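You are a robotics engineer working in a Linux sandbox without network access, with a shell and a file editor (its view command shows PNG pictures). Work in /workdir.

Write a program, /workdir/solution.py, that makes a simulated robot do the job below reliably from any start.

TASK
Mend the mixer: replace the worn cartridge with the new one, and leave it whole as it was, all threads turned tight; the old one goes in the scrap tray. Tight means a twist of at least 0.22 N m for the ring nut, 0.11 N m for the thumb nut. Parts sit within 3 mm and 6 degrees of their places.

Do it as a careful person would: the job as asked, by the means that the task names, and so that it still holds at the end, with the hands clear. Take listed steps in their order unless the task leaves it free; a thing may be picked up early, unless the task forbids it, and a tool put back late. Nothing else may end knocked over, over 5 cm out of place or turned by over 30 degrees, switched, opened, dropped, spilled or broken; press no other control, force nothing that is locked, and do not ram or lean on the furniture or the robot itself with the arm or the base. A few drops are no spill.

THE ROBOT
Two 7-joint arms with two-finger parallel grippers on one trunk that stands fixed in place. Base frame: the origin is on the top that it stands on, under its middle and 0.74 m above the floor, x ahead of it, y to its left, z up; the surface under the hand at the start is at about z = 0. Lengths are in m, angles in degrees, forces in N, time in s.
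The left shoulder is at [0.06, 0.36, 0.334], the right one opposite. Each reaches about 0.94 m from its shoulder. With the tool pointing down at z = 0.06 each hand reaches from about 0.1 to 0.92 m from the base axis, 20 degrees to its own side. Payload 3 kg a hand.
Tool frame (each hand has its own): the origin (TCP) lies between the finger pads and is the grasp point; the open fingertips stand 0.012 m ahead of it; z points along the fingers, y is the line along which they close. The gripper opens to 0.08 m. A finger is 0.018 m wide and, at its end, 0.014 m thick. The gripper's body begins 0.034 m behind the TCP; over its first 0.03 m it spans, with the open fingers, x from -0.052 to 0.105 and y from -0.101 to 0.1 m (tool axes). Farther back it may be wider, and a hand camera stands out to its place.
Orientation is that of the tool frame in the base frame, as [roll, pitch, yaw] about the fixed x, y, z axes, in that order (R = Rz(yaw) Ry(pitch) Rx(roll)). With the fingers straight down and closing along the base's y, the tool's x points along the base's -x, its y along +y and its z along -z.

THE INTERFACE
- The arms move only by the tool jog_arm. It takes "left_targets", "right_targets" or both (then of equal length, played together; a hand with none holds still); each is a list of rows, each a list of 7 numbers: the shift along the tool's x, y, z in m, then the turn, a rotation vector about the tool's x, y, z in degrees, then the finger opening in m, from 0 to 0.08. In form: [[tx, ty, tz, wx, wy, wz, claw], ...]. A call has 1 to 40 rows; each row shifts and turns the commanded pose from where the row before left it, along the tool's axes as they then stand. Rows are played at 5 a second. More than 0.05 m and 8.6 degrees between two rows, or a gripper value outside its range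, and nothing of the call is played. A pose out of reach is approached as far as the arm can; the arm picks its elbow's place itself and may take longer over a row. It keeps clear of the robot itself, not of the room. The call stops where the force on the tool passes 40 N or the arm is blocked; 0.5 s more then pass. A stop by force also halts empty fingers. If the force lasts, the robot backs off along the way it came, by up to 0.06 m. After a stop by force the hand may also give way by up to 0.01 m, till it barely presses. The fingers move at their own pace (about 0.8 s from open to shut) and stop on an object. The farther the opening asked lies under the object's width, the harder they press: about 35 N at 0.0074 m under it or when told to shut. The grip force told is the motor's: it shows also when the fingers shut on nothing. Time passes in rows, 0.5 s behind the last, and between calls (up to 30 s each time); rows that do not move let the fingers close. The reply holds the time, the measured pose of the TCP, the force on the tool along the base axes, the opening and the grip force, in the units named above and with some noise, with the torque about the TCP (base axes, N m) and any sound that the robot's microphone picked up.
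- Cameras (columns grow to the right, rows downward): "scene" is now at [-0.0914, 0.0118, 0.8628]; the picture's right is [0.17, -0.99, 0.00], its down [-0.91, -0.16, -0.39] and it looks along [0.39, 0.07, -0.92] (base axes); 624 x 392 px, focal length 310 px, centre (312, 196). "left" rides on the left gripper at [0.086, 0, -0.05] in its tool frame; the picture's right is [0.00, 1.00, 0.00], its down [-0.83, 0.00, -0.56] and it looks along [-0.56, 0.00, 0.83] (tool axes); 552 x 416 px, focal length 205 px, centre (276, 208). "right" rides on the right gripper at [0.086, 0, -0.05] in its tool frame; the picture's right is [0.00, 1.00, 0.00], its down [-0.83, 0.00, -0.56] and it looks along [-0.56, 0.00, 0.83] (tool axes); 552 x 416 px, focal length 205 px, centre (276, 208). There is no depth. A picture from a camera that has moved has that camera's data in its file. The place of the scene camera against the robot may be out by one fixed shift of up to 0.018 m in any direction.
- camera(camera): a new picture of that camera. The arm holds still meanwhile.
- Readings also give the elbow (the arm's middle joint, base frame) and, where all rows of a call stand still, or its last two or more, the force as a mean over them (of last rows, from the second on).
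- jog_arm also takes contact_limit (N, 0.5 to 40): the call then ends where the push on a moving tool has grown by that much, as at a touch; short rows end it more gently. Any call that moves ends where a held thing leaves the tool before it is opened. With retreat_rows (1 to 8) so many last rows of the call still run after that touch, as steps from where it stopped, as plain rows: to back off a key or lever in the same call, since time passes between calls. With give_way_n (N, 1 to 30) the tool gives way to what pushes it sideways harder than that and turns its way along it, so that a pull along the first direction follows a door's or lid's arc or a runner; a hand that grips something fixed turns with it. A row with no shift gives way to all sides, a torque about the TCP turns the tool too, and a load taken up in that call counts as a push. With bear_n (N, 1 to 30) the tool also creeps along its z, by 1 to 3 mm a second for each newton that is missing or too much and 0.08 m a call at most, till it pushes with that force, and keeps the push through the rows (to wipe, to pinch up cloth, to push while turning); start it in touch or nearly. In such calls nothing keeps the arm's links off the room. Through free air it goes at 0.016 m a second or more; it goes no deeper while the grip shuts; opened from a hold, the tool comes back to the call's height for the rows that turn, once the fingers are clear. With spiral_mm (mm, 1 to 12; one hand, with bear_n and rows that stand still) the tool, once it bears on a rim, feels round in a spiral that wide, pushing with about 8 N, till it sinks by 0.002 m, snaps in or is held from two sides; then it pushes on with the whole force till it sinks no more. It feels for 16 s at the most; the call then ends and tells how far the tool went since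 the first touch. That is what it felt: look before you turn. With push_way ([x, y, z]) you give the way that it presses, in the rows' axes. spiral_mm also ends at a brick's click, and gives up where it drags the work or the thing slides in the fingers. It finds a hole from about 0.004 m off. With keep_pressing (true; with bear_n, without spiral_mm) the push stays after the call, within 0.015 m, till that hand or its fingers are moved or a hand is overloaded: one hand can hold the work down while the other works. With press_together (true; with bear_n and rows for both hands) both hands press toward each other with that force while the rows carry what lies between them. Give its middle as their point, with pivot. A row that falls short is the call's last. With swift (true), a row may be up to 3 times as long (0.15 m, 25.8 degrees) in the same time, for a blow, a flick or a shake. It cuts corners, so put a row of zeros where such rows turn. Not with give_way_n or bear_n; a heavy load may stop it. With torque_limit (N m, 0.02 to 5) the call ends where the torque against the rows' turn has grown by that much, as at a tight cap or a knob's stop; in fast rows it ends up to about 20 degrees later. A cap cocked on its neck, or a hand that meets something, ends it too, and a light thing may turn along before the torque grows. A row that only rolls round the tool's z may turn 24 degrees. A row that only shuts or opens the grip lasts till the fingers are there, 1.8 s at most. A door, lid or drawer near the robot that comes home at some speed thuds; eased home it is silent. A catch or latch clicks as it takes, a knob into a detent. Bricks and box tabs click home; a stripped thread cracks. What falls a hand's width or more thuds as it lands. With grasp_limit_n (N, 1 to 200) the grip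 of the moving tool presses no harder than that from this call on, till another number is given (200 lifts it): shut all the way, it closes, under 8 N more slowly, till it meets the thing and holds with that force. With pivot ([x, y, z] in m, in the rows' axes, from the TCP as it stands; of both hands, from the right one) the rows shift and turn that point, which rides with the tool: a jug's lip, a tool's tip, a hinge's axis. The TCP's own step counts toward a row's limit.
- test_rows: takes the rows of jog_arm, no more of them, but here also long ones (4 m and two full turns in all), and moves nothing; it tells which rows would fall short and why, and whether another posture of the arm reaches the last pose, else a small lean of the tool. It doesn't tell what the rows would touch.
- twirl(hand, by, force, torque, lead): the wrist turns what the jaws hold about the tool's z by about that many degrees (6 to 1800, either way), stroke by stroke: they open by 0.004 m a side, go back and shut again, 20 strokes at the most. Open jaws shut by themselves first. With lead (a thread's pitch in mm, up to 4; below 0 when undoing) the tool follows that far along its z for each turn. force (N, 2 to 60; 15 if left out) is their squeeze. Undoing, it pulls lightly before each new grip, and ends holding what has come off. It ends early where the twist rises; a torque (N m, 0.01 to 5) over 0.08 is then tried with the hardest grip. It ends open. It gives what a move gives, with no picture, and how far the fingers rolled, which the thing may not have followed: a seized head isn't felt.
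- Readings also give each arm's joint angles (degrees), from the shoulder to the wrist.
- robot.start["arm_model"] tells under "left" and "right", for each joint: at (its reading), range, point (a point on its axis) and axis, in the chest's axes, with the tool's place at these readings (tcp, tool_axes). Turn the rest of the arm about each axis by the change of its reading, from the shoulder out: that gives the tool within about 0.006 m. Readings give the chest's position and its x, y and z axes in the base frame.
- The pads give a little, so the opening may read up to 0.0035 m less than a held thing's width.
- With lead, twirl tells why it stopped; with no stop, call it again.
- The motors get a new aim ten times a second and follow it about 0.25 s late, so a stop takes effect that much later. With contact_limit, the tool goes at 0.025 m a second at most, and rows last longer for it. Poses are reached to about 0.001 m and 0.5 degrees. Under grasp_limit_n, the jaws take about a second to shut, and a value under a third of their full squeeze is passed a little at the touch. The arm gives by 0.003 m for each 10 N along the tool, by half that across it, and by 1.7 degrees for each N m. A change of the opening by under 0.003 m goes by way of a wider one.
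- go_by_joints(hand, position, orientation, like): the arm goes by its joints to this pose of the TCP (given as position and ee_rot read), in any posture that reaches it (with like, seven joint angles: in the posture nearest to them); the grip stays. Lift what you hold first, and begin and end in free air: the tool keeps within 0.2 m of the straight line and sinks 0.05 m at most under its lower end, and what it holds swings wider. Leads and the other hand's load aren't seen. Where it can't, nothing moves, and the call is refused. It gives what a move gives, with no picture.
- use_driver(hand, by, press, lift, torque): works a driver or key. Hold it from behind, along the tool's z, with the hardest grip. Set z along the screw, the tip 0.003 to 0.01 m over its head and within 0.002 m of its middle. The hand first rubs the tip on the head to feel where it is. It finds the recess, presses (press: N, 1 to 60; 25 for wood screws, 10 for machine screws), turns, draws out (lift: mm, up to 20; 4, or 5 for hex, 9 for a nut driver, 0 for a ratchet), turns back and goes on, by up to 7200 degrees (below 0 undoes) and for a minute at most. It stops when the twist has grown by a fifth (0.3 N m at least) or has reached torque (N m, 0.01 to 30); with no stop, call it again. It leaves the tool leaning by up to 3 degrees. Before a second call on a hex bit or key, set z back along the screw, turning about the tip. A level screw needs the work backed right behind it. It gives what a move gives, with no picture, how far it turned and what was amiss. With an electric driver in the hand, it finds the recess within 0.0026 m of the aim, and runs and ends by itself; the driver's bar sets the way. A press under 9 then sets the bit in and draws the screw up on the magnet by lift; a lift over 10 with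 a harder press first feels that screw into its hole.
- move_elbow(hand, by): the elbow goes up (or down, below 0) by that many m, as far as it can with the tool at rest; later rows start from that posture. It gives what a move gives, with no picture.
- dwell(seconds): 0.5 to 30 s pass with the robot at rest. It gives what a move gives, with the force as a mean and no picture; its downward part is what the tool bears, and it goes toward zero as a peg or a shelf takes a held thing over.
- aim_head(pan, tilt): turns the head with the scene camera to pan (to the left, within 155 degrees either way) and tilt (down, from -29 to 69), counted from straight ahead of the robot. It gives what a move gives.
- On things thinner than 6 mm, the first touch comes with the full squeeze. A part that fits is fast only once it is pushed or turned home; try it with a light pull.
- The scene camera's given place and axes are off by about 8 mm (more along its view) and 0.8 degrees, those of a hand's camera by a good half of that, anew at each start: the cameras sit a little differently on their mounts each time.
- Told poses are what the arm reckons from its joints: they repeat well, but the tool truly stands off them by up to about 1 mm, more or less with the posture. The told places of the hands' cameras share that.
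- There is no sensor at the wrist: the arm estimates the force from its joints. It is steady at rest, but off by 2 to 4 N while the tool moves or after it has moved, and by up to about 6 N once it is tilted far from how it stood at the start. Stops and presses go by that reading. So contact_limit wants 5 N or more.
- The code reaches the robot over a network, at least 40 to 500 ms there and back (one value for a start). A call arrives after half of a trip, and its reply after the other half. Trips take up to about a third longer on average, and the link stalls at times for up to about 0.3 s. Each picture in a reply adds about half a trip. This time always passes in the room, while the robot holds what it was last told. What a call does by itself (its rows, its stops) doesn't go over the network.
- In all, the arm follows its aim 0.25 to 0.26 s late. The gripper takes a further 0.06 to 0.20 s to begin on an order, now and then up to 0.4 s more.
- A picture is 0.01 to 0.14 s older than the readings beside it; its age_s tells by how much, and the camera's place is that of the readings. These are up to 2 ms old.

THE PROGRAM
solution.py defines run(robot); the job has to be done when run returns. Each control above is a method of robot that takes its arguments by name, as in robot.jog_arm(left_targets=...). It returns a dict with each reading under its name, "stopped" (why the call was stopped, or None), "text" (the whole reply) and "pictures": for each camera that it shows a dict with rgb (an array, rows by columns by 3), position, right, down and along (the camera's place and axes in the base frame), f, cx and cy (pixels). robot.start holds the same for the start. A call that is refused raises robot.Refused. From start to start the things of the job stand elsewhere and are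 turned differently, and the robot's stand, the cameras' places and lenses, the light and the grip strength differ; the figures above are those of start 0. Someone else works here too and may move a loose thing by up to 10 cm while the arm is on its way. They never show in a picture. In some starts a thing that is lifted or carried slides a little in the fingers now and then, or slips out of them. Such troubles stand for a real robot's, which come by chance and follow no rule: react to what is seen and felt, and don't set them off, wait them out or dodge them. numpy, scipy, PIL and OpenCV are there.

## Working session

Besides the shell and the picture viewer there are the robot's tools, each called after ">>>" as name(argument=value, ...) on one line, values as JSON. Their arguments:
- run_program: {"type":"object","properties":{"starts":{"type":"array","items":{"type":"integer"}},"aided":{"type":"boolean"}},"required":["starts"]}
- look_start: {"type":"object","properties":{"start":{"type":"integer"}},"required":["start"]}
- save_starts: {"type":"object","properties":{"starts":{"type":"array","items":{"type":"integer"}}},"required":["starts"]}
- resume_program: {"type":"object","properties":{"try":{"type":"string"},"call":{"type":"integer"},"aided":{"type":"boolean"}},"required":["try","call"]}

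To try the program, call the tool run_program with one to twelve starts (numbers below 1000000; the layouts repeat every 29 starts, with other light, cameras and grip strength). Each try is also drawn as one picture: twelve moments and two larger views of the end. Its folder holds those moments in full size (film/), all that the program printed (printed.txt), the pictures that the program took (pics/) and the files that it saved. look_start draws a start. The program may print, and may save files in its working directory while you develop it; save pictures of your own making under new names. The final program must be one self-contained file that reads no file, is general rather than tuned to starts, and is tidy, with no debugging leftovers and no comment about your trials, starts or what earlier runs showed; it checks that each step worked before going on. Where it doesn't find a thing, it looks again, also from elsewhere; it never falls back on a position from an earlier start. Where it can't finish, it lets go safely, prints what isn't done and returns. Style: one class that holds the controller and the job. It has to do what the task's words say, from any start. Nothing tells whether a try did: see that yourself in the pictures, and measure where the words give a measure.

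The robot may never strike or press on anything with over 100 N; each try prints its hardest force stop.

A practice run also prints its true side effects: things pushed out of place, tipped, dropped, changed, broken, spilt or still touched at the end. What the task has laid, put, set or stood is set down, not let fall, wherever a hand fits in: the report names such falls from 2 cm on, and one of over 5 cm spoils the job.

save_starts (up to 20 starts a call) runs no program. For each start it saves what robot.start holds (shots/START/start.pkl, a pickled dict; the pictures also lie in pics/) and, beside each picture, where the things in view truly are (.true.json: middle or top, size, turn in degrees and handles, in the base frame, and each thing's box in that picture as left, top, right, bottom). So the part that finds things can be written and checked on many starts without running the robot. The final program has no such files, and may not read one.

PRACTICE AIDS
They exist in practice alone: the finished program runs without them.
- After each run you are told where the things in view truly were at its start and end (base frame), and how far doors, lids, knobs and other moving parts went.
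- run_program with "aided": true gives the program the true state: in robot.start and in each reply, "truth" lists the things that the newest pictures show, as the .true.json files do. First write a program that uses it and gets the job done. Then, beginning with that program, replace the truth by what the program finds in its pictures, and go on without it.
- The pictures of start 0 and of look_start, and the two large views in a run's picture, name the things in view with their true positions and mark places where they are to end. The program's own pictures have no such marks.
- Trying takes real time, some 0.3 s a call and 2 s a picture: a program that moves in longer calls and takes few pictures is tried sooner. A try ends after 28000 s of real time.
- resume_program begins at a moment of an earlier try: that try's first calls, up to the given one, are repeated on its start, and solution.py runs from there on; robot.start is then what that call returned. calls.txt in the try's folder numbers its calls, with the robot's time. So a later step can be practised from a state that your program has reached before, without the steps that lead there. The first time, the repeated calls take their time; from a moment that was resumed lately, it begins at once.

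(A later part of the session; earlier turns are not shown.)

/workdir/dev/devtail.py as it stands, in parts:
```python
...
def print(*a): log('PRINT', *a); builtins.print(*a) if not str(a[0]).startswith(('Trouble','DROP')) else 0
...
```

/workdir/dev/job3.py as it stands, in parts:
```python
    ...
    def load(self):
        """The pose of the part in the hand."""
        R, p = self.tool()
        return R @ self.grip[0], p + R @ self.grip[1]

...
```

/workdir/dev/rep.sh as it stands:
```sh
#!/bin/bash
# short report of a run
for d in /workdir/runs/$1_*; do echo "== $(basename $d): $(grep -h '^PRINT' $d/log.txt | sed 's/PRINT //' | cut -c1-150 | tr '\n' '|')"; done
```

View /workdir/pics/m1.png

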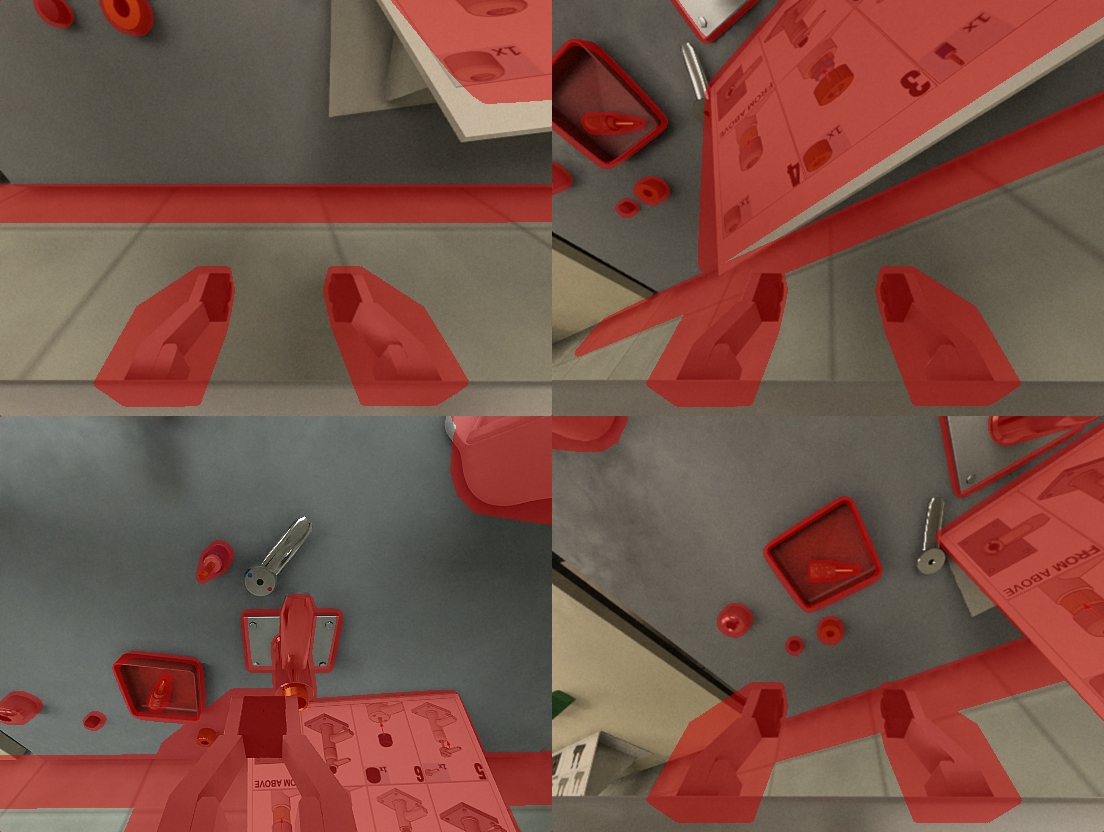

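>>> run_program(starts=[41,42,43,44,45,46,47,48,49,50,51,52], aided=true)

```text
start 41: the program ran to its end; ended at 1010 s after 368 calls; force stops 0; side effects: none; picture: runs/042_start41/film.png
truly, at the start (base frame, m): new cartridge middle [0.354, -0.01, 0.04], turned 168.0 degrees; dome cover middle [0.372, 0.18, 0.123], turned -90.0 degrees; mixer handle middle [0.339, 0.18, 0.156], turned -90.0 degrees; thumb nut middle [0.372, 0.18, 0.174], turned -90.0 degrees; scrap top [0.26, -0.154, 0.004], turned -106.0 degrees; leaflet middle [0.614, 0.088, 0.133], turned -99.0 degrees; scrap tray middle [0.26, -0.154, 0.014], turned -106.0 degrees
truly, at the end (base frame, m): new cartridge middle [0.372, 0.18, 0.133], turned 167.0 degrees; dome cover middle [0.372, 0.18, 0.123], turned -90.0 degrees; mixer handle middle [0.339, 0.18, 0.156], turned -89.0 degrees; thumb nut middle [0.372, 0.18, 0.174], turned -75.0 degrees; worn cartridge middle [0.295, -0.145, 0.044], turned -60.0 degrees; scrap top [0.26, -0.154, 0.004], turned -106.0 degrees; leaflet middle [0.614, 0.088, 0.133], turned -99.0 degrees
The mixer is mended.
t 1009.4 pictures 43 lowest elbow (0.522, 0.3071, -0.2571) cpu 39

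start 42: the program ran to its end; ended at 1025 s after 425 calls; force stops 1, the hardest at 40 N; side effects: none; picture: runs/042_start42/film.png
truly, at the start (base frame, m): new cartridge middle [0.197, 0.091, 0.04], turned -84.0 degrees; dome cover middle [0.322, 0.23, 0.123], turned -90.0 degrees; mixer handle middle [0.289, 0.23, 0.156], turned -90.0 degrees; thumb nut middle [0.322, 0.23, 0.174], turned -90.0 degrees; scrap top [0.352, -0.011, 0.004], turned 167.0 degrees; scrap tray middle [0.352, -0.011, 0.014], turned 167.0 degrees; leaflet middle [0.562, 0.349, 0.133], turned -93.0 degrees
truly, at the end (base frame, m): dome cover middle [0.321, 0.23, 0.123], turned -92.0 degrees; mixer handle middle [0.289, 0.23, 0.156], turned -90.0 degrees; thumb nut middle [0.322, 0.23, 0.174], turned -60.0 degrees; worn cartridge middle [0.355, -0.01, 0.044], turned -90.0 degrees; scrap top [0.352, -0.011, 0.004], turned 167.0 degrees; leaflet middle [0.617, 0.356, 0.133], turned -80.0 degrees; scrap tray middle [0.352, -0.011, 0.014], turned 167.0 degrees
The mixer is mended.
t 1025.2 pictures 46 lowest elbow (0.426, 0.1558, -0.0622) cpu 49

start 43: the program ran to its end; ended at 1011 s after 374 calls; force stops 0; side effects: none; picture: runs/042_start43/film.png
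truly, at the start (base frame, m): new cartridge middle [0.362, 0.006, 0.04], turned 154.0 degrees; dome cover middle [0.322, 0.13, 0.123], turned -90.0 degrees; mixer handle middle [0.289, 0.13, 0.156], turned -90.0 degrees; thumb nut middle [0.322, 0.13, 0.174], turned -90.0 degrees; scrap top [0.414, -0.147, 0.004], turned -95.0 degrees; scrap tray middle [0.414, -0.147, 0.014], turned -95.0 degrees; leaflet middle [0.565, 0.237, 0.133], turned -94.0 degrees
truly, at the end (base frame, m): new cartridge middle [0.322, 0.13, 0.133], turned 94.0 degrees; dome cover middle [0.322, 0.13, 0.123], turned -90.0 degrees; mixer handle middle [0.289, 0.13, 0.156], turned -90.0 degrees; thumb nut middle [0.322, 0.13, 0.174], turned -89.0 degrees; worn cartridge middle [0.415, -0.149, 0.044], turned -90.0 degrees; scrap top [0.414, -0.147, 0.004], turned -95.0 degrees; leaflet middle [0.565, 0.237, 0.133], turned -94.0 degrees; scrap tray middle [0.414, -0.147, 0.014], turned -95.0 degrees
The mixer is mended.
t 1010.4 pictures 44 lowest elbow (0.491, 0.186, -0.1031) cpu 39

start 44: the program ran to its end; ended at 1045 s after 371 calls; force stops 0; side effects: none; picture: runs/042_start44/film.png
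truly, at the start (base frame, m): new cartridge middle [0.131, 0.122, 0.04], turned 62.0 degrees; dome cover middle [0.372, 0.23, 0.123], turned -90.0 degrees; mixer handle middle [0.339, 0.23, 0.156], turned -90.0 degrees; thumb nut middle [0.372, 0.23, 0.174], turned -90.0 degrees; scrap top [0.475, -0.042, 0.004], turned -83.0 degrees; leaflet middle [0.603, 0.359, 0.133], turned -86.0 degrees; scrap tray middle [0.475, -0.042, 0.014], turned -83.0 degrees
truly, at the end (base frame, m): dome cover middle [0.372, 0.23, 0.123], turned -90.0 degrees; mixer handle middle [0.339, 0.23, 0.156], turned -90.0 degrees; thumb nut middle [0.372, 0.23, 0.174], turned -30.0 degrees; worn cartridge middle [0.478, -0.043, 0.044], turned -90.0 degrees; scrap top [0.475, -0.042, 0.004], turned -83.0 degrees; leaflet middle [0.603, 0.359, 0.133], turned -86.0 degrees; scrap tray middle [0.475, -0.042, 0.014], turned -83.0 degrees
The mixer is mended.
t 1044.5 pictures 41 lowest elbow (0.505, 0.2972, -0.2131) cpu 36

start 45: the program ran to its end; ended at 897 s after 367 calls; force stops 0; side effects: none; picture: runs/042_start45/film.png
truly, at the start (base frame, m): new cartridge middle [0.17, 0.01, 0.04], turned -126.0 degrees; dome cover middle [0.322, 0.13, 0.123], turned -90.0 degrees; mixer handle middle [0.289, 0.13, 0.156], turned -90.0 degrees; thumb nut middle [0.322, 0.13, 0.174], turned -90.0 degrees; scrap top [0.379, -0.012, 0.004], turned 89.0 degrees; leaflet middle [0.599, 0.026, 0.133], turned -96.0 degrees
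truly, at the end (base frame, m): dome cover middle [0.322, 0.13, 0.123], turned -89.0 degrees; mixer handle middle [0.289, 0.13, 0.156], turned -90.0 degrees; thumb nut middle [0.322, 0.13, 0.174], turned -89.0 degrees; worn cartridge middle [0.38, -0.013, 0.044], turned -60.0 degrees; scrap top [0.379, -0.012, 0.004], turned 89.0 degrees; scrap tray middle [0.379, -0.012, 0.014], turned 89.0 degrees; leaflet middle [0.599, 0.026, 0.133], turned -96.0 degrees
The mixer is mended.
t 896.7 pictures 42 lowest elbow (0.5172, 0.2601, -0.5409) cpu 36

start 46: the program ran to its end; ended at 981 s after 386 calls; force stops 0; side effects: none; picture: runs/042_start46/film.png
truly, at the start (base frame, m): new cartridge middle [0.222, -0.006, 0.04], turned 119.0 degrees; dome cover middle [0.372, 0.18, 0.123], turned -90.0 degrees; mixer handle middle [0.339, 0.18, 0.156], turned -90.0 degrees; thumb nut middle [0.372, 0.18, 0.174], turned -90.0 degrees; scrap top [0.427, -0.19, 0.004], turned -113.0 degrees; leaflet middle [0.621, 0.31, 0.133], turned -77.0 degrees; scrap tray middle [0.427, -0.19, 0.014], turned -113.0 degrees
truly, at the end (base frame, m): dome cover middle [0.372, 0.18, 0.123], turned -89.0 degrees; mixer handle middle [0.339, 0.18, 0.156], turned -90.0 degrees; thumb nut middle [0.372, 0.18, 0.174], turned -61.0 degrees; worn cartridge middle [0.429, -0.19, 0.044], turned -90.0 degrees; scrap top [0.427, -0.19, 0.004], turned -113.0 degrees; leaflet middle [0.621, 0.31, 0.133], turned -77.0 degrees
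The mixer is mended.
t 981.4 pictures 41 lowest elbow (0.486, 0.2341, -0.1299) cpu 35

start 47: the program ran to its end; ended at 1101 s after 395 calls; force stops 0; side effects: none; picture: runs/042_start47/film.png
truly, at the start (base frame, m): new cartridge middle [0.238, 0.106, 0.04], turned -157.0 degrees; dome cover middle [0.372, 0.18, 0.123], turned -90.0 degrees; mixer handle middle [0.339, 0.18, 0.156], turned -90.0 degrees; thumb nut middle [0.372, 0.18, 0.174], turned -90.0 degrees; scrap top [0.231, -0.063, 0.004], turned 55.0 degrees; leaflet middle [0.581, 0.267, 0.133], turned -89.0 degrees
truly, at the end (base frame, m): dome cover middle [0.372, 0.18, 0.123], turned -90.0 degrees; mixer handle middle [0.339, 0.18, 0.156], turned -90.0 degrees; thumb nut middle [0.372, 0.18, 0.174], turned -57.0 degrees; worn cartridge middle [0.233, -0.063, 0.044], turned -90.0 degrees; scrap top [0.231, -0.063, 0.004], turned 55.0 degrees; leaflet middle [0.581, 0.267, 0.133], turned -89.0 degrees; scrap tray middle [0.231, -0.063, 0.014], turned 55.0 degrees
The mixer is mended.
t 1100.7 pictures 45 lowest elbow (0.5041, 0.2109, -0.126) cpu 38

start 48: the program ran to its end; ended at 927 s after 375 calls; force stops 0; side effects: none; picture: runs/042_start48/film.png
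truly, at the start (base frame, m): new cartridge middle [0.249, 0.033, 0.04], turned -144.0 degrees; dome cover middle [0.272, 0.18, 0.123], turned -90.0 degrees; mixer handle middle [0.239, 0.18, 0.156], turned -90.0 degrees; thumb nut middle [0.272, 0.18, 0.174], turned -90.0 degrees; scrap top [0.208, -0.109, 0.004], turned -120.0 degrees; leaflet middle [0.472, 0.297, 0.133], turned -95.0 degrees
truly, at the end (base frame, m): dome cover middle [0.272, 0.18, 0.123], turned -90.0 degrees; mixer handle middle [0.239, 0.18, 0.156], turned -90.0 degrees; thumb nut middle [0.272, 0.18, 0.174], turned -54.0 degrees; worn cartridge middle [0.217, -0.094, 0.044], turned -89.0 degrees; scrap top [0.208, -0.109, 0.004], turned -120.0 degrees; leaflet middle [0.472, 0.297, 0.133], turned -95.0 degrees; scrap tray middle [0.208, -0.109, 0.014], turned -120.0 degrees
The mixer is mended.
t 926.8 pictures 41 lowest elbow (0.519, 0.309, -0.259) cpu 38

start 49: the program ran to its end; ended at 949 s after 375 calls; force stops 0; side effects: none; picture: runs/042_start49/film.png
truly, at the start (base frame, m): new cartridge middle [0.112, 0.021, 0.04], turned -38.0 degrees; dome cover middle [0.322, 0.18, 0.123], turned -90.0 degrees; mixer handle middle [0.289, 0.18, 0.156], turned -90.0 degrees; thumb nut middle [0.322, 0.18, 0.174], turned -90.0 degrees; scrap top [0.308, -0.191, 0.004], turned -56.0 degrees; leaflet middle [0.551, 0.172, 0.133], turned -104.0 degrees; scrap tray middle [0.308, -0.191, 0.014], turned -56.0 degrees
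truly, at the end (base frame, m): dome cover middle [0.322, 0.18, 0.123], turned -60.0 degrees; mixer handle middle [0.289, 0.18, 0.156], turned -90.0 degrees; thumb nut middle [0.322, 0.18, 0.174], turned -89.0 degrees; worn cartridge middle [0.337, -0.173, 0.044], turned -59.0 degrees; scrap top [0.308, -0.191, 0.004], turned -56.0 degrees; leaflet middle [0.551, 0.172, 0.133], turned -104.0 degrees
The mixer is mended.
t 948.6 pictures 43 lowest elbow (0.4971, -0.042, -0.096) cpu 48

start 50: the program ran to its end; ended at 980 s after 356 calls; force stops 0; side effects: none; picture: runs/042_start50/film.png
truly, at the start (base frame, m): new cartridge middle [0.355, 0.004, 0.04], turned -77.0 degrees; dome cover middle [0.372, 0.13, 0.123], turned -90.0 degrees; mixer handle middle [0.339, 0.13, 0.156], turned -90.0 degrees; thumb nut middle [0.372, 0.13, 0.174], turned -90.0 degrees; scrap top [0.244, -0.15, 0.004], turned -77.0 degrees; leaflet middle [0.572, 0.165, 0.133], turned -85.0 degrees
truly, at the end (base frame, m): dome cover middle [0.372, 0.13, 0.123], turned -90.0 degrees; mixer handle middle [0.339, 0.13, 0.156], turned -89.0 degrees; thumb nut middle [0.372, 0.13, 0.174], turned 91.0 degrees; worn cartridge middle [0.274, -0.126, 0.044], turned -90.0 degrees; scrap top [0.244, -0.15, 0.004], turned -77.0 degrees; leaflet middle [0.572, 0.165, 0.133], turned -85.0 degrees
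The mixer is mended.
t 980.2 pictures 41 lowest elbow (0.544, 0.3009, -0.295) cpu 36

start 51: the program ran to its end; ended at 1012 s after 416 calls; force stops 0; side effects: none; picture: runs/042_start51/film.png
truly, at the start (base frame, m): new cartridge middle [0.241, -0.083, 0.04], turned -13.0 degrees; dome cover middle [0.372, 0.08, 0.123], turned -90.0 degrees; mixer handle middle [0.339, 0.08, 0.156], turned -90.0 degrees; thumb nut middle [0.372, 0.08, 0.174], turned -90.0 degrees; scrap top [0.43, -0.105, 0.004], turned -14.0 degrees; leaflet middle [0.647, 0.063, 0.133], turned -84.0 degrees; scrap tray middle [0.43, -0.105, 0.014], turned -14.0 degrees
truly, at the end (base frame, m): dome cover middle [0.372, 0.08, 0.123], turned -99.0 degrees; mixer handle middle [0.339, 0.08, 0.156], turned -90.0 degrees; thumb nut middle [0.372, 0.08, 0.174], turned -80.0 degrees; worn cartridge middle [0.433, -0.106, 0.044], turned -89.0 degrees; scrap top [0.43, -0.105, 0.004], turned -14.0 degrees; leaflet middle [0.647, 0.063, 0.133], turned -84.0 degrees; scrap tray middle [0.43, -0.105, 0.014], turned -14.0 degrees
The mixer is mended.
t 1011.7 pictures 48 lowest elbow (0.524, 0.293, -0.233) cpu 42

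start 52: the program ran to its end; ended at 901 s after 370 calls; force stops 0; side effects: none; picture: runs/042_start52/film.png
truly, at the start (base frame, m): new cartridge middle [0.194, 0.011, 0.04], turned -60.0 degrees; dome cover middle [0.372, 0.18, 0.123], turned -90.0 degrees; mixer handle middle [0.339, 0.18, 0.156], turned -90.0 degrees; thumb nut middle [0.372, 0.18, 0.174], turned -90.0 degrees; scrap top [0.414, -0.09, 0.004], turned -89.0 degrees; leaflet middle [0.589, 0.333, 0.133], turned -81.0 degrees; scrap tray middle [0.414, -0.09, 0.014], turned -89.0 degrees
truly, at the end (base frame, m): dome cover middle [0.372, 0.18, 0.123], turned -90.0 degrees; mixer handle middle [0.339, 0.18, 0.156], turned -90.0 degrees; thumb nut middle [0.372, 0.18, 0.174], turned -89.0 degrees; worn cartridge middle [0.414, -0.093, 0.044], turned -90.0 degrees; scrap top [0.414, -0.09, 0.004], turned -89.0 degrees; leaflet middle [0.589, 0.333, 0.133], turned -81.0 degrees; scrap tray middle [0.414, -0.09, 0.014], turned -89.0 degrees
The mixer is mended.
t 901.2 pictures 41 lowest elbow (0.476, 0.349, -0.3079) cpu 37
```

```bash
cd /workdir/dev; ./rep.sh 042; grep -n "force on the tool passed\|40 N\|blocked\|stopped" ../runs/042_start42/log.txt | cut -c1-260 | head; python - <<'E'
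import pickle,glob
last=None
for f in sorted(glob.glob('/workdir/runs/042_start42/v*.pkl')):
    d=pickle.load(open(f,'rb'))
    for t in d['truth'] or []:
        if t['name']=='leaflet':
            c=(t['centre'],t['yaw'])
            if c!=last: print(f.split('/')[-1],d['read']['time_s'],c)
            last=c
E
cat ../runs/042_start42/printed.txt | head
```

```text
== 042_start41: Trouble: the ring nut slipped out of the fingers.|The mixer is mended.|t 1009.4 pictures 43 lowest elbow (0.522, 0.3071, -0.2571) cpu 39|
== 042_start42: Trouble: the hand did not arrive: stopped in row 9 (right hand): the force on the tool passed its limit at 40 N (the readings are from after the stop)|Trouble: something is in the way of the handle.|The mixer is mended.|t 1025.2 pictures 46 lowest elbow (0.426, 0.1558, -0.0622) cpu 49|
== 042_start43: The mixer is mended.|t 1010.4 pictures 44 lowest elbow (0.491, 0.186, -0.1031) cpu 39|
== 042_start44: The mixer is mended.|t 1044.5 pictures 41 lowest elbow (0.505, 0.2972, -0.2131) cpu 36|
== 042_start45: The mixer is mended.|t 896.7 pictures 42 lowest elbow (0.5172, 0.2601, -0.5409) cpu 36|
== 042_start46: The mixer is mended.|t 981.4 pictures 41 lowest elbow (0.486, 0.2341, -0.1299) cpu 35|
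== 042_start47: The mixer is mended.|t 1100.7 pictures 45 lowest elbow (0.5041, 0.2109, -0.126) cpu 38|
== 042_start48: The mixer is mended.|t 926.8 pictures 41 lowest elbow (0.519, 0.309, -0.259) cpu 38|
== 042_start49: The mixer is mended.|t 948.6 pictures 43 lowest elbow (0.4971, -0.042, -0.096) cpu 48|
== 042_start50: The mixer is mended.|t 980.2 pictures 41 lowest elbow (0.544, 0.3009, -0.295) cpu 36|
== 042_start51: Trouble: the ring nut slipped out of the fingers.|Trouble: the ring nut is no longer where it was.|The mixer is mended.|t 1011.7 pictures 48 lowest elbow (0.524, 0.293, -0.233) cpu 42|
== 042_start52: The mixer is mended.|t 901.2 pictures 41 lowest elbow (0.476, 0.349, -0.3079) cpu 37|
36:    > jog_arm {'contact_limit': 5} t=191.6 [  0.5103  -0.1196   0.0127 209.9     -0.    ] F=[-0.8, -0.1, 0.3] gap=0.0243  TRUE rel [ 0.7  0.6 -3.7] tilt 0 yaw -61.0  stopped in row 13 (right hand): TOUCH
55:    > jog_arm {'contact_limit': 5} t=228.9 [ 0.5397  0.0299  0.0142 -0.2002  0.1   ] F=[-0.1, -0.5, 1.2] gap=0.0426  TRUE rel [-32.7   0.1  -1.2] tilt 1 yaw -90.0  stopped in row 11 (right hand): TOUCH
74:    > jog_arm {'contact_limit': 5} t=270.0 [ 0.5398 -0.2706  0.0352  0.2007 -0.2   ] F=[-1.5, -0.4, 1.2] gap=0.0464  TRUE rel [  1.2  -0.4 -17.2] tilt 0 yaw -90.0  stopped in row 11 (right hand): TOUCH
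95:    > jog_arm {'contact_limit': 5} t=402.9 [  0.4196  -0.2099   0.0293 180.2002   0.1   ] F=[-1.0, 1.6, 1.8] gap=0.04  TRUE rel [  0.4  -0.1 -17.3] tilt 0 yaw -91.0  stopped in row 11 (right hand): TOUCH
121:    > jog_arm {'contact_limit': 5} t=447.6 [ 0.3546 -0.0103  0.0595  0.0007 -0.2   ] F=[-0.9, 0.5, 1.1] gap=0.007  TRUE rel [  0.4   0.3 -15.5] tilt 0 yaw -90.0  stopped in row 12 (right hand): TOUCH
149:    > jog_arm {'contact_limit': 7} t=489.6 [ 0.3219  0.2303  0.1498  0.0005 -0.1   ] F=[-1.0, -0.4, 1.2] gap=0.007  TRUE rel [  0.1  -0.3 -15.8] tilt 0 yaw -114.0  stopped in row 14 (right hand): TOUCH
178:    > jog_arm {'contact_limit': 7} t=534.9 [ 0.3216  0.2299  0.1389 -0.1002  0.1   ] F=[-1.5, 1.0, 0.0] gap=0.0397  TRUE rel [  0.4   0.1 -14.9] tilt 0 yaw -91.0  stopped in row 27 (right hand): TOUCH
183:    > jog_arm {'torque_limit': 0.36} t=638.1 [ 0.3219  0.2301  0.1405 43.3002 -0.1   ] F=[-0.2, 0.2, 0.0] gap=0.039    stopped in row 35 (right hand): the torque grew by the amount asked
186:    > jog_arm {'torque_limit': 0.36} t=680.4 [  0.3217   0.2303   0.1406 105.9      0.    ] F=[1.1, 1.6, 0.3] gap=0.0394    stopped in row 4 (right hand): the torque grew by the amount asked
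187:    > jog_arm {'torque_limit': 0.36} t=685.8 [  0.3217   0.2302   0.1403 110.2      0.    ] F=[0.8, 1.9, -0.3] gap=0.039    stopped in row 3 (right hand): the torque grew by the amount asked
v004_survey_None.pkl 33.8 ([0.562, 0.349, 0.133], -93.0)
v011_setdown_handle.pkl 224.5 ([0.568, 0.346, 0.133], -91.0)
v033_locate_handle.pkl 761.1 ([0.6, 0.349, 0.133], -84.0)
v034_pick_handle.pkl 767.5 ([0.603, 0.35, 0.133], -83.0)
v035_locate_handle.pkl 779.7 ([0.61, 0.353, 0.133], -81.0)
v039_puton_handle.pkl 827.5 ([0.617, 0.356, 0.133], -80.0)
The mixer is mended.
t 1025.2 pictures 46 lowest elbow (0.426, 0.1558, -0.0622) cpu 49
```

View /workdir/runs/042_start42/film.png

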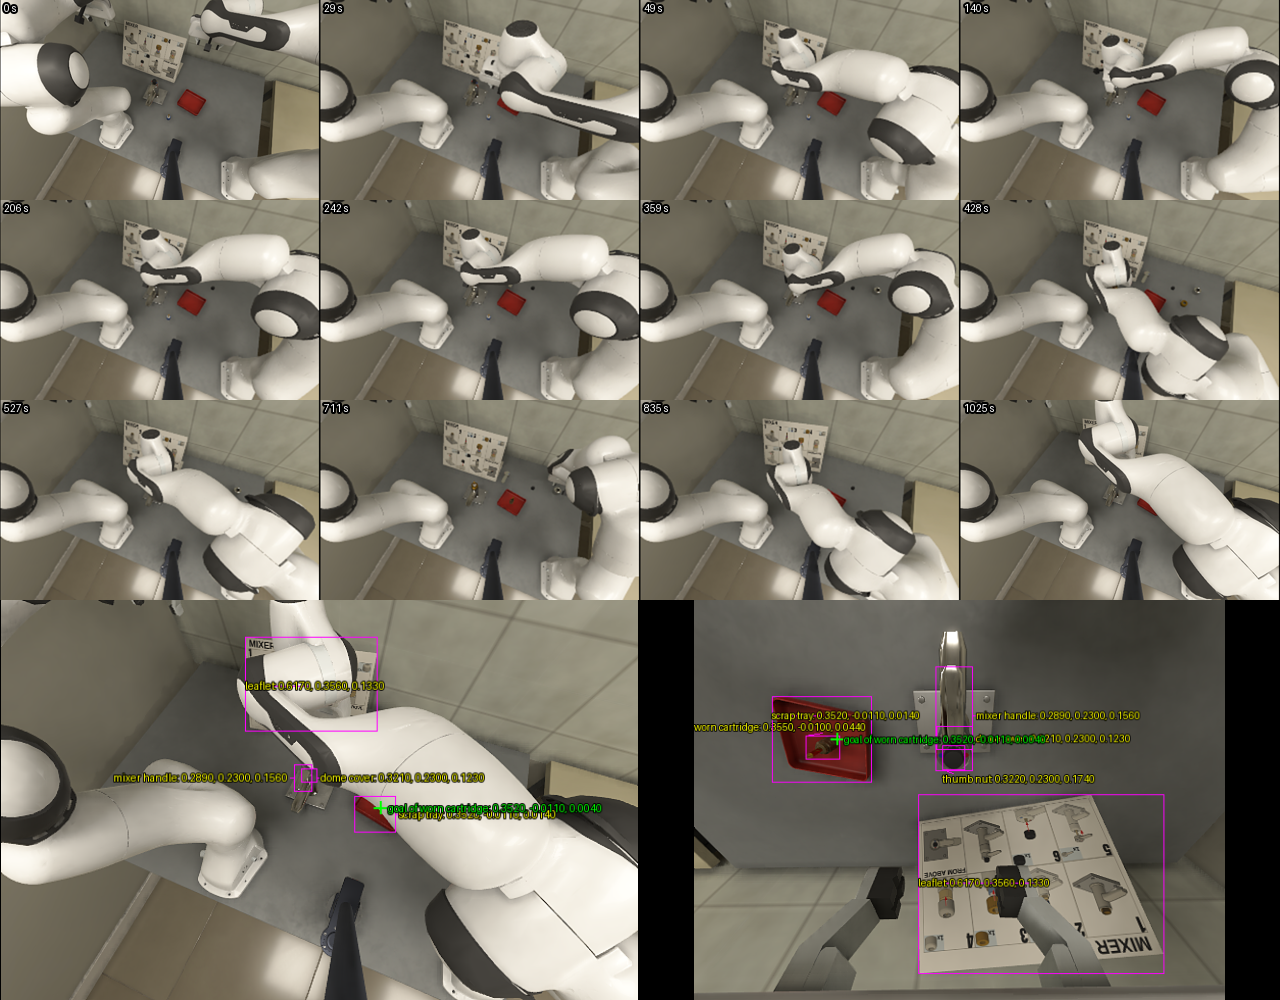

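```bash
cd /workdir/dev; sed -n 1,62p ../runs/042_start42/log.txt | cut -c1-230; echo ...; awk '/^install handle/{f=1} f{print} /^install thumb/{exit}' ../runs/042_start42/log.txt | cut -c1-250 | head -60
```

```text
> go_by_joints {'position': [0.36, 0.56, 0.52], 'orientation': [180, 0, 180]} t=1.8 [0.4848 0.0166 0.3704 0.     0.    ] F=[0.6, 0.4, 1.0] gap=0.08    
survey t=1.8
  picture 1 at [ 0.3   -0.1    0.359  0.     0.   ]
  picture 2 at [0.3  0.1  0.36 0.   0.  ]
  picture 3 at [  0.22    0.05    0.36  180.101  -0.3  ]
  = find leaflet [3: view view] [0.5599 0.24   0.    ] 0.2800 -> (0.39 lean 0 [ 0.8184  0.0507 -0.001 ])  cpu 8.3
  = approach [35: [  0.3199   0.24     0.27   180.2592   0.    ] [  0.3199   0.24     0.27   150.2592   0.    ]] -> 0  cpu 0.0
  picture 4 at [  0.32   0.24   0.27 180.     0.2 ]
  = approach [35: [  0.3199   0.24     0.2161 180.2592   0.    ] [  0.3199   0.24     0.2167 210.2592   0.    ]] -> 0  cpu 0.0
  picture 5 at [  0.321   0.24    0.216 180.2    -0.1  ]
  = approach [35: [ 0.3199  0.24    0.22   90.2592  0.    ] [ 0.3199  0.24    0.2195 60.2592  0.    ]] -> 0  cpu 0.0
  picture 6 at [ 0.32  0.24  0.22 90.1  -0.  ]
  = approach [35: [0.3199 0.24   0.2161 0.2592 0.    ] [ 0.3199  0.24    0.2167 30.2592  0.    ]] -> 0  cpu 0.0
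  picture 7 at [ 0.32   0.24   0.216  0.401 -0.3  ]
  = approach [35: [0.3199 0.24   0.27   0.2592 0.    ] [ 0.3199  0.24    0.27   30.2592  0.    ]] -> 0  cpu 0.0
  picture 8 at [0.32 0.24 0.27 0.3  0.1 ]
  = calibrate [8: view view] -> None  cpu 1.4
  = find leaflet [8: view view] [ 0.8184  0.0507 -0.001 ] 0.0500 -> (0.09 lean 0 [ 0.8212  0.0429 -0.001 ])  cpu 1.2
  = find scrap tray [4: view view] [0.35 0.   0.  ] 0.4400 -> (0.74 lean 0 [ 0.3485 -0.013  -0.    ])  cpu 6.0
  = find new cartridge [4: view view] [0.35 0.   0.  ] 0.4400 -> (0.26 lean 0 [0.1964 0.0915 0.    ])  cpu 5.3
  = survey -> None  cpu 24.8
remove thumb nut t=51.3
  take_off thumb nut t=51.3
    = approach [2: [ 0.3216  0.2304  0.1795 -0.0609  0.    ] [  0.3216   0.2304   0.1795 179.9391   0.    ]] 0.0305 -> 0  cpu 0.0
    > jog_arm {'contact_limit': 8} t=74.8 [ 0.3212  0.2298  0.1783 -0.0993 -0.1   ] F=[-0.7, 0.9, 0.4] gap=0.0461    
    = feel_down 0.1795 8 -> -0.0012  cpu 0.0
    > twirl {'by': -840, 'force': 30, 'lead': -1.0} t=140.5 [  0.3219   0.2299   0.181  280.5003  -0.2   ] F=[-0.1, 1.0, 0.1] gap=0.0381 -821.0   
    > twirl {'by': -840, 'force': 30, 'lead': -1.0} t=174.5 [  0.3225   0.2291   0.1861 280.6007  -0.2   ] F=[0.2, 0.2, -0.8] gap=0.0243 -360.0   it has come off its thread and is still held
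    > jog_arm {'contact_limit': 12} t=177.0 [  0.3222   0.229    0.1941 280.6007  -0.2   ] F=[-0.2, 0.0, 0.6] gap=0.0243  TRUE rel [-0.2  1.  -4.1] tilt 0 yaw 10.0  
    = take_off -> None  cpu 0.1
  set_down t=178.0
    = spots -> [1868: [  0.51    -0.12     0.0156 210.       0.    ] [  0.51    -0.15     0.0156 210.       0.    ]]  cpu 0.4
    = approach [1868: [  0.51    -0.12     0.0156 210.       0.    ] [  0.51    -0.15     0.0156 210.       0.    ]] 0.0450 -> 0  cpu 0.0
    picture 9 at [  0.511  -0.12    0.061 209.8    -0.1  ]
    = refresh view -> False  cpu 0.0
    > jog_arm {'contact_limit': 5} t=191.6 [  0.5103  -0.1196   0.0127 209.9     -0.    ] F=[-0.8, -0.1, 0.3] gap=0.0243  TRUE rel [ 0.7  0.6 -3.7] tilt 0 yaw -61.0  stopped in row 13 (right hand): TOUCH
    = feel_down 0.0156 5 0.0100 -> -0.0029  cpu 0.0
    picture 10 at [  0.51  -0.12   0.06 210.3    0.  ]
        refine (0.43 lean 0 [ 0.511  -0.1189  0.    ]) moved [0.7 0.8 0. ] turn 0.0
    = recheck thumb nut view -> True ERR [ 0.   1.1 -0.9] tilt 0/0 cpu 0.0
    = set_down -> None  cpu 0.7
  = remove -> None  cpu 0.8
remove handle t=196.1
  take_off handle t=196.1
    = approach [2: [ 0.3216  0.2304  0.1575 -0.0609  0.    ] [  0.3216   0.2304   0.1575 179.9391   0.    ]] 0.0525 -> 0  cpu 0.0
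    > jog_arm {'contact_limit': 8} t=209.9 [ 0.322   0.2303  0.1577 -0.3002  0.1   ] F=[-1.0, 0.2, 0.0] gap=0.0643    
    = feel_down 0.1575 8 -> 0.0002  cpu 0.0
    > jog_arm {'contact_limit': 35} t=214.6 [0.3215 0.2306 0.165  0.2    0.    ] F=[-1.2, -0.3, -1.3] gap=0.0426  TRUE rel [-32.5   0.4  -1. ] tilt 0 yaw -90.0 pop 
    = take_off -> None  cpu 0.0
  set_down t=216.2
    = spots -> [1831: [0.54   0.03   0.0156 0.     0.    ] [0.54   0.06   0.0156 0.     0.    ]]  cpu 0.5
    = approach [1831: [0.54   0.03   0.0156 0.     0.    ] [0.54   0.06   0.0156 0.     0.    ]] 0.0450 -> 0  cpu 0.0
    picture 11 at [ 0.54   0.03   0.061 -0.2    0.1  ]
    = refresh view -> False  cpu 0.0
    > jog_arm {'contact_limit': 5} t=228.9 [ 0.5397  0.0299  0.0142 -0.2002  0.1   ] F=[-0.1, -0.5, 1.2] gap=0.0426  TRUE rel [-32.7   0.1  -1.2] tilt 1 yaw -90.0  stopped in row 11 (right hand): TOUCH
    = feel_down 0.0156 5 0.0100 -> -0.0014  cpu 0.0
    picture 12 at [ 0.54   0.03   0.061  0.099 -0.3  ]
        refine (0.52 lean 0 [0.5393 0.0303 0.    ]) moved [-0.3  0.4  0. ] turn 0.0
    = recheck handle view -> True ERR [-1.6  0.6 -0. ] tilt 0/0 cpu 0.0
    = set_down -> None  cpu 0.8
  = remove -> None  cpu 0.8
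remove dome cover t=234.7
...
install handle t=747.0
  locate handle t=747.0
    = approach [33: [ 0.5313  0.082   0.22   -0.0609  0.    ] [ 0.5313  0.082   0.22   29.9391  0.    ]] -> 0  cpu 0.0
    picture 32 at [ 0.532  0.082  0.219 -0.099  0.3  ]
        refine (0.54 lean 0 [0.5547 0.0796 0.    ]) moved [-2.6  0.8  0. ] turn 0.4
    = recheck handle view -> True ERR [-1.   0.4 -0. ] tilt 0/0 cpu 0.0
    = refresh view -> False  cpu 0.0
    = locate -> None ERR [-1.   0.4 -0. ] tilt 0/0 cpu 0.2
  pick handle False t=753.3
    = grips handle False -> [128: [5: [ 0.5547  0.0796  0.0145 -6.3728  0.    ] 0.0645] [5: [  0.5547   0.0796   0.0145 173.6272   0.    ] 0.0645]]  cpu 0.2
    > jog_arm {} t=757.5 [ 0.5534  0.08    0.0712 -6.5     0.    ] F=[-1.2, 0.2, -0.7] gap=0.0646    stopped in row 9 (right hand): the force on the tool passed its limit at 40 N (the readings are from after the stop)
PRINT Trouble: the hand did not arrive: stopped in row 9 (right hand): the force on the tool passed its limit at 40 N (the readings are from after the stop); the commanded pose is now the measured one.
install handle t=758.4
  locate handle t=758.4
    = approach [33: [ 0.5286  0.0826  0.22   -0.0609  0.    ] [  0.5286   0.0826   0.22   -30.0609   0.    ]] -> 0  cpu 0.0
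    picture 33 at [ 0.529  0.082  0.22  -0.2   -0.   ]
        refine (0.52 lean 0 [0.5547 0.0799 0.    ]) moved [-0.   0.2  0. ] turn -0.2
    = recheck handle view -> True ERR [-1.   0.7 -0. ] tilt 0/0 cpu 0.0
    = refresh view -> False  cpu 0.0
    = locate -> None ERR [-1.   0.7 -0. ] tilt 0/0 cpu 0.2
  pick handle False t=761.1
    = grips handle False -> [128: [5: [ 0.5547  0.0799  0.0145 -6.5283  0.    ] 0.0645] [5: [  0.5547   0.0799   0.0145 173.4717   0.    ] 0.0645]]  cpu 0.2
    = approach [128: [ 0.5547  0.0799  0.0145 -6.5283  0.    ] [  0.5547   0.0799   0.0145 173.4717   0.    ]] 0.0465 -> 0  cpu 0.0
    picture 34 at [ 0.554  0.08   0.06  -6.6   -0.1  ]
        refine (0.58 lean 0 [0.5547 0.0803 0.    ]) moved [0.  0.4 0. ] turn 0.2
    = recheck handle view 1 -> True ERR [-1.  1. -0.] tilt 0/0 cpu 0.0
    > jog_arm {'contact_limit': 8} t=772.9 [ 0.555   0.0808  0.0508 -6.1003  0.1   ] F=[-1.0, -0.3, 0.7] gap=0.0646    stopped in row 6 (right hand): TOUCH
    > jog_arm {'contact_limit': 8} t=775.0 [ 0.5547  0.0805  0.0381 -6.5    -0.1   ] F=[-0.2, -0.5, 0.0] gap=0.0646    stopped in row 7 (right hand): TOUCH
    = feel_down 0.0145 8 -> 0.0236  cpu 0.0
PRINT Trouble: something is in the way of the handle.
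install handle t=775.8
  locate handle t=775.8
    = approach [33: [ 0.5286  0.0831  0.22   -0.0609  0.    ] [  0.5286   0.0831   0.22   -30.0609   0.    ]] -> 0  cpu 0.0
    picture 35 at [ 0.529  0.084  0.22   0.301 -0.1  ]
    = candidates handle view [0.5286 0.0831 0.0252] 0.1600 -> [12: (0.47 lean 180 [0.5517 0.08   0.0257]) (0.48 lean 90 [0.6119 0.138  0.0197])]  cpu 5.2
    examine handle lean 180 [0.5517 0.08   0.0257] t=779.7
      = approach [33: [ 0.5257  0.0834  0.11   -0.0609  0.    ] [ 0.5257  0.0834  0.11   29.9391  0.    ]] -> 0  cpu 0.0
      picture 36 at [ 0.526  0.083  0.11  -0.2   -0.   ]
      = candidates handle view [0.5257 0.0834 0.0105] 0.0300 <function rests at 0x7f18a2b6fb00> -> [12: (0.40 lean 180 [0.5506 0.0801 0.0257]) (0.40 lean 180 [0.5506 0.0801 0.0257])]  cpu 0.6
      = candidates handle view [0.5257 0.0834 0.0105] 0.0300 <function leanings at 0x7f18a2b6fba0> -> [12: (0.31 lean 160 [0.5495 0.0826 0.0271]) (0.27 lean 160 [0.55   0.0763 0.0271])]  cpu 1.5
      = approach [33: [  0.5257   0.0834   0.11   119.9391   0.    ] [ 0.5257  0.0834  0.11   89.9391  0.    ]] -> 0  cpu 0.0
      picture 37 at [  0.526   0.084   0.11  120.      0.2  ]
      = candidates handle view [0.5257 0.0834 0.0105] 0.0300 <function rests at 0x7f18a2b6fb00> -> [12: (0.44 lean 0 [ 0.5552  0.0799 -0.    ]) (0.44 lean 0 [ 0.5551  0.08   -0.    ])]  cpu 0.6
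      = candidates handle view [0.5257 0.0834 0.0105] 0.0300 <function leanings at 0x7f18a2b6fba0> -> [12: (0.31 lean 20 [0.5619 0.0708 0.013 ]) (0.30 lean 160 [0.5587 0.0652 0.0527])]  cpu 1.6
      = examine -> True ERR [-0.7  0.7 -0. ] tilt 0/0 cpu 6.1
    = locate -> None ERR [-0.7  0.7 -0. ] tilt 0/0 cpu 11.4
  pick handle False t=798.0
    = grips handle False -> [128: [5: [ 0.5551  0.0801  0.0145 -6.106   0.    ] 0.0645] [5: [  0.5551   0.0801   0.0145 173.894    0.    ] 0.0645]]  cpu 0.2
    = approach [128: [ 0.5551  0.0801  0.0145 -6.106   0.    ] [  0.5551   0.0801   0.0145 173.894    0.    ]] 0.0465 -> 0  cpu 0.0
    picture 38 at [ 0.555  0.08   0.061 -6.1    0.1  ]
        refine (0.56 lean 0 [0.5548 0.0802 0.    ]) moved [-0.3  0.1  0. ] turn -0.5
    = recheck handle view 1 -> True ERR [-1.   1.1 -0. ] tilt 0/0 cpu 0.0
    > jog_arm {'contact_limit': 8} t=816.0 [ 0.555   0.0799  0.0227 -6.5002  0.1   ] F=[-0.1, -0.2, 1.6] gap=0.0646    stopped in row 17 (right hand): TOUCH
    > jog_arm {'contact_limit': 8} t=817.5 [ 0.5549  0.0808  0.0183 -6.5002  0.1   ] F=[-0.5, -0.6, 0.4] gap=0.0646    stopped in row 4 (right hand): TOUCH
    = feel_down 0.0145 8 -> 0.0038  cpu 0.0
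    = pick -> True  cpu 0.3
  put_on handle t=820.2
    = approach [1: [ 0.3216  0.2304  0.1995 -0.0609  0.    ]] 0.0000 -> 0  cpu 0.0
    picture 39 at [0.322 0.23  0.2   0.1   0.   ]
        refine (0.45 lean 0 [0.3215 0.2297 0.1816]) moved [-0.   0.2 -3.5] turn 0.7
```

```bash
cd /workdir/dev; python - <<'E'
import pickle,glob,numpy as np,cv2
for r in sorted(glob.glob('/workdir/runs/042_*')):
    fs=sorted(glob.glob(r+'/v*.pkl')); T=[]
    for f in fs:
        d=pickle.load(open(f,'rb'))
        T+=[(t['centre'],t['yaw']) for t in d['truth'] or [] if t['name']=='leaflet']
    R,p=d['state']['things']['leaflet']
    print(r[-7:],T[0],T[-1],'est',p.round(3),np.degrees(np.arctan2(R[1,0],R[0,0])).round(1))
ims=[cv2.imdecode(pickle.load(open(glob.glob(f'/workdir/runs/042_start42/v{k:03d}*')[0],'rb'))['png'],1) for k in (11,33,34,35)]
cv2.imwrite('/workdir/pics/m1.png',np.vstack([np.hstack(ims[:2]),np.hstack(ims[2:])]))
E
```

```text
start41 ([0.614, 0.088, 0.133], -99.0) ([0.614, 0.088, 0.133], -99.0) est [ 0.613  0.087 -0.001] -8.9
start42 ([0.562, 0.349, 0.133], -93.0) ([0.617, 0.356, 0.133], -80.0) est [ 0.821  0.043 -0.001] 2.5
start43 ([0.565, 0.237, 0.133], -94.0) ([0.565, 0.237, 0.133], -94.0) est [ 0.565  0.237 -0.001] -4.5
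start44 ([0.603, 0.359, 0.133], -86.0) ([0.603, 0.359, 0.133], -86.0) est [ 0.605  0.357 -0.001] 3.8
start45 ([0.599, 0.026, 0.133], -96.0) ([0.599, 0.026, 0.133], -96.0) est [ 0.597  0.026 -0.001] -6.0
start46 ([0.621, 0.31, 0.133], -77.0) ([0.621, 0.31, 0.133], -77.0) est [ 0.619  0.31  -0.001] 12.9
start47 ([0.581, 0.267, 0.133], -89.0) ([0.581, 0.267, 0.133], -89.0) est [ 0.579  0.265 -0.001] 0.8
start48 ([0.472, 0.297, 0.133], -95.0) ([0.472, 0.297, 0.133], -95.0) est [ 0.471  0.298 -0.001] -5.2
start49 ([0.551, 0.172, 0.133], -104.0) ([0.551, 0.172, 0.133], -104.0) est [ 0.541  0.176 -0.001] -14.2
start50 ([0.572, 0.165, 0.133], -85.0) ([0.572, 0.165, 0.133], -85.0) est [ 0.57   0.164 -0.001] 4.5
start51 ([0.647, 0.063, 0.133], -84.0) ([0.647, 0.063, 0.133], -84.0) est [ 0.647  0.057 -0.001] 5.8
start52 ([0.589, 0.333, 0.133], -81.0) ([0.589, 0.333, 0.133], -81.0) est [ 0.589  0.331 -0.001] 8.6
```

View /workdir/pics/m1.png

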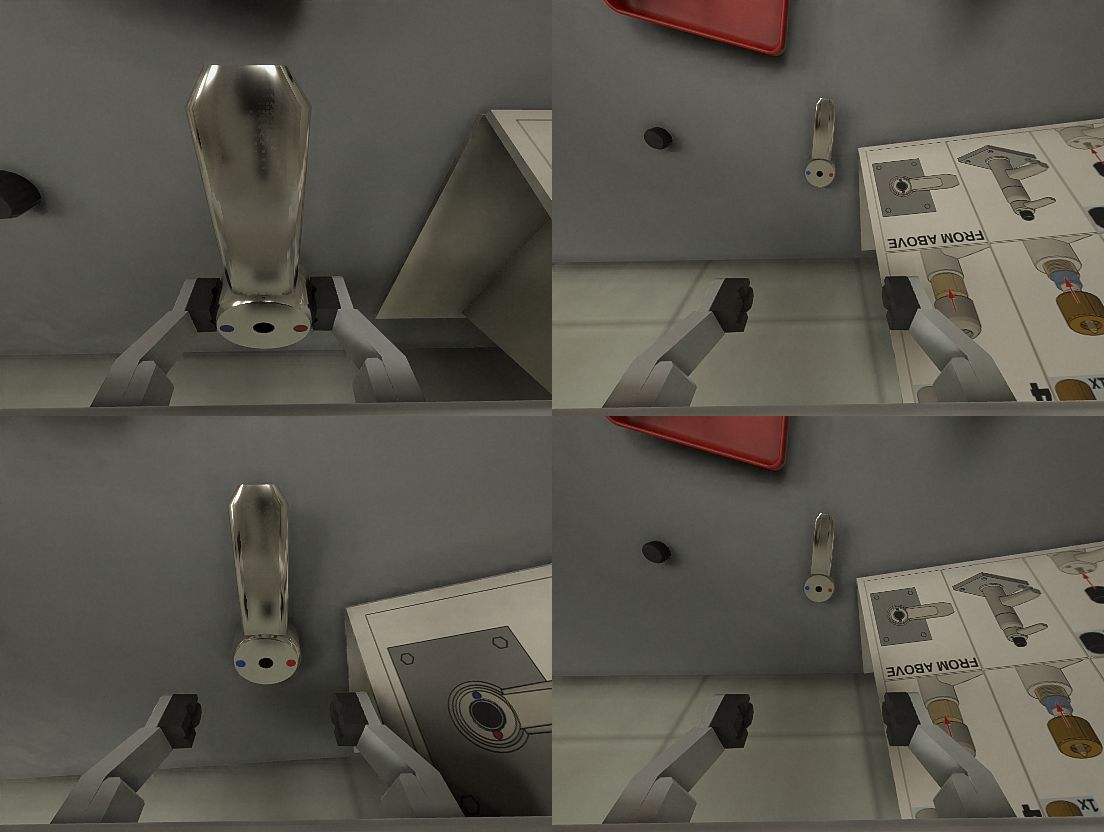

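```bash
cd /workdir/dev; cat t_leaf.py; cat t_drop.py | head -40; ls -d ../runs/*/ | wc -l; for r in ../runs/*/; do [ -f $r/v008_survey_None.pkl ] && echo $(basename $r); done | tr '\n' ' '; grep -h "= find leaflet" ../runs/0{36,37,38,39,40,41,42}_*/log.txt | awk '{print $4,$(NF-9),$(NF-8),$(NF-7)}' | head -0; for r in ../runs/0{37,38,39,40,41,42}_*; do echo $(basename $r) $(grep -h "= find leaflet" $r/log.txt | sed 's/.*-> (//; s/ lean.*//'); done | column -c 200; python - <<'E'
import pickle,glob,cv2,numpy as np
ims=[cv2.imdecode(pickle.load(open(glob.glob(f'/workdir/runs/042_start42/v{k:03d}*')[0],'rb'))['png'],1) for k in (1,2,3,4,5,8)]
cv2.imwrite('/workdir/pics/m1.png',cv2.resize(np.vstack([np.hstack(ims[:3]),np.hstack(ims[3:])]),None,fx=0.75,fy=0.75))
E
```

```text
import sys; sys.path.insert(0,'/workdir/dev')
from data import *
import final as F
from multiprocessing import Pool
cv2.setNumThreads(1)
class Rb: start={}
def one(r):
    fs=sorted(glob.glob(r+'/v*.pkl'))[:12]; ds=[load(f) for f in fs]
    ts=[tr(d,'leaflet') for d in ds if tr(d,'leaflet')]; n=tr(ds[1],'thumb nut')
    if not ts or not n: return None
    t=ts[0]; j=F.Mender(Rb); j.place_mixer(np.array(n['centre']),0)
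    for xs, ys, height in F.ROBOT: j.wall_off(xs, ys, height)
    views=[F.analyse(d) for d in ds[:3]]
    import time; t0=time.process_time()
    s,R,p=j.find(F.LEAFLET, views, j.axis+0.24*F.X, 0.28)
    return r[-11:], round(s,2), ((p-t.get('centre',t.get('top')))[:2]*1000).round(), round(F.heading(R[:,0])-90-t['yaw']), round(time.process_time()-t0,1)
rs=[r for r in sorted(glob.glob('/workdir/runs/0[23]*')) if glob.glob(r+'/v003_survey*')+glob.glob(r+'/v003_over3*')]
with Pool(2) as P:
    for x in P.imap(one,rs):
        if x: print(*x)
import sys; sys.path.insert(0,'/workdir/dev')
from data import *
import final as F
from final import *
from multiprocessing import Pool
cv2.setNumThreads(1)
TN = {NUT: 'thumb nut', HANDLE: 'mixer handle', DOME: 'dome cover', RING: 'ring nut', WORN: 'worn cartridge', NEW: 'new cartridge'}
LAB={k.replace(' ',''):k for k in TN}
class Rb: start={}
def walls(j):
    for x, y, radius, height in ROBOT: j.wall_off(np.hypot(GROUND[..., 0] - x, np.abs(GROUND[..., 1]) - y) < radius, height)
    R, p = j.things[LEAFLET]
    j.wall_off((np.abs((GROUND - p[:2]) @ R[:2, :2] - [0.2, 0]) < [0.16, 0.215]).all(2), 0.27); j.wall_off(GROUND[..., 0] > j.axis[0] + WALL, 1)
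def setup(d):
    j=Mender(Rb); j.now=d['read']
    for k,v in d['state'].items(): setattr(j,k,v)
    walls(j)
    class C:
        @staticmethod
        def camera(camera): return {'pictures':{'right':d}}
    j.robot=C
    return j, j.look()
def cen(name,R,p): return p+R@((SHAPES[name][:,:3].min(0)+SHAPES[name][:,:3].max(0))/2)
def truepose(name,t,view):
    c=np.array(t['centre']); hits=[]
    for R in rests(name):
        if name!=HANDLE and abs(lean(R)-t['tilt'])>30: continue
        p=c-cen(name,R,np.zeros(3)); hits.append((edge_fit(view,facing(view,SHAPES[name],R,p)[0],p[None],'blurred')[0],R,p))
    return ranked(refine([view],SHAPES[name],R,p,0.002,LEVEL,LEVEL) for _,R,p in ranked(hits)[:3])[0] if hits else None
def one(f):
    d=load(f); name=LAB.get(d['label'].split('_')[1])
    if not name or d['held']: return
    j,view=setup(d); t=tr(d,TN[name])
    if not t or j.on_mixer(np.array(t['centre'])): return
    if name not in j.unsure: return
    h=truepose(name,t,view)
    if h is None: return
    s,R,p=h; un=j.uncluttered(view,name); E,Pa=facing(view,SHAPES[name],R,p); c=np.array(t['centre'])
    j.chart(j.others(name))
    return '%s %-9s tilt %3d d=%.2f px %s hid %d edge %.2f masked %.2f paint %.2f -> %.2f'%(f[23:].split('_')[0]+' '+d['label'][:3],name[:9],t['tilt'],np.linalg.norm(c-view['eye']),project(view,c).round(),j.hidden(view['eye'],c),edge_fit(view,E,p[None])[0],edge_fit(un,E,p[None])[0],paint_fit(view,Pa,p[None])[0],s)
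145
029_start0 029_start8 036_start1 036_start16 036_start19 036_start20 036_start21 036_start23 036_start24 036_start25 036_start28 036_start3 036_start5 036_start6 037_start1 037_start10 037_start11 037_start13 037_start14 037_start17 037_start2 037_start22 037_start4 037_start6 037_start7 037_start9 038_start29 038_start30 038_start31 038_start32 038_start33 038_start34 038_start35 038_start36 038_start37 038_start38 038_start39 038_start40 039_start0 039_start12 039_start15 039_start3 039_start5 039_start8 040_start0 040_start12 040_start15 040_start3 040_start5 040_start8 041_start1 041_start2 041_start4 041_start6 041_start7 041_start9 042_start41 042_start42 042_start43 042_start44 042_start45 042_start46 042_start47 042_start48 042_start49 042_start50 042_start51 042_start52 bash: column: command not found
```

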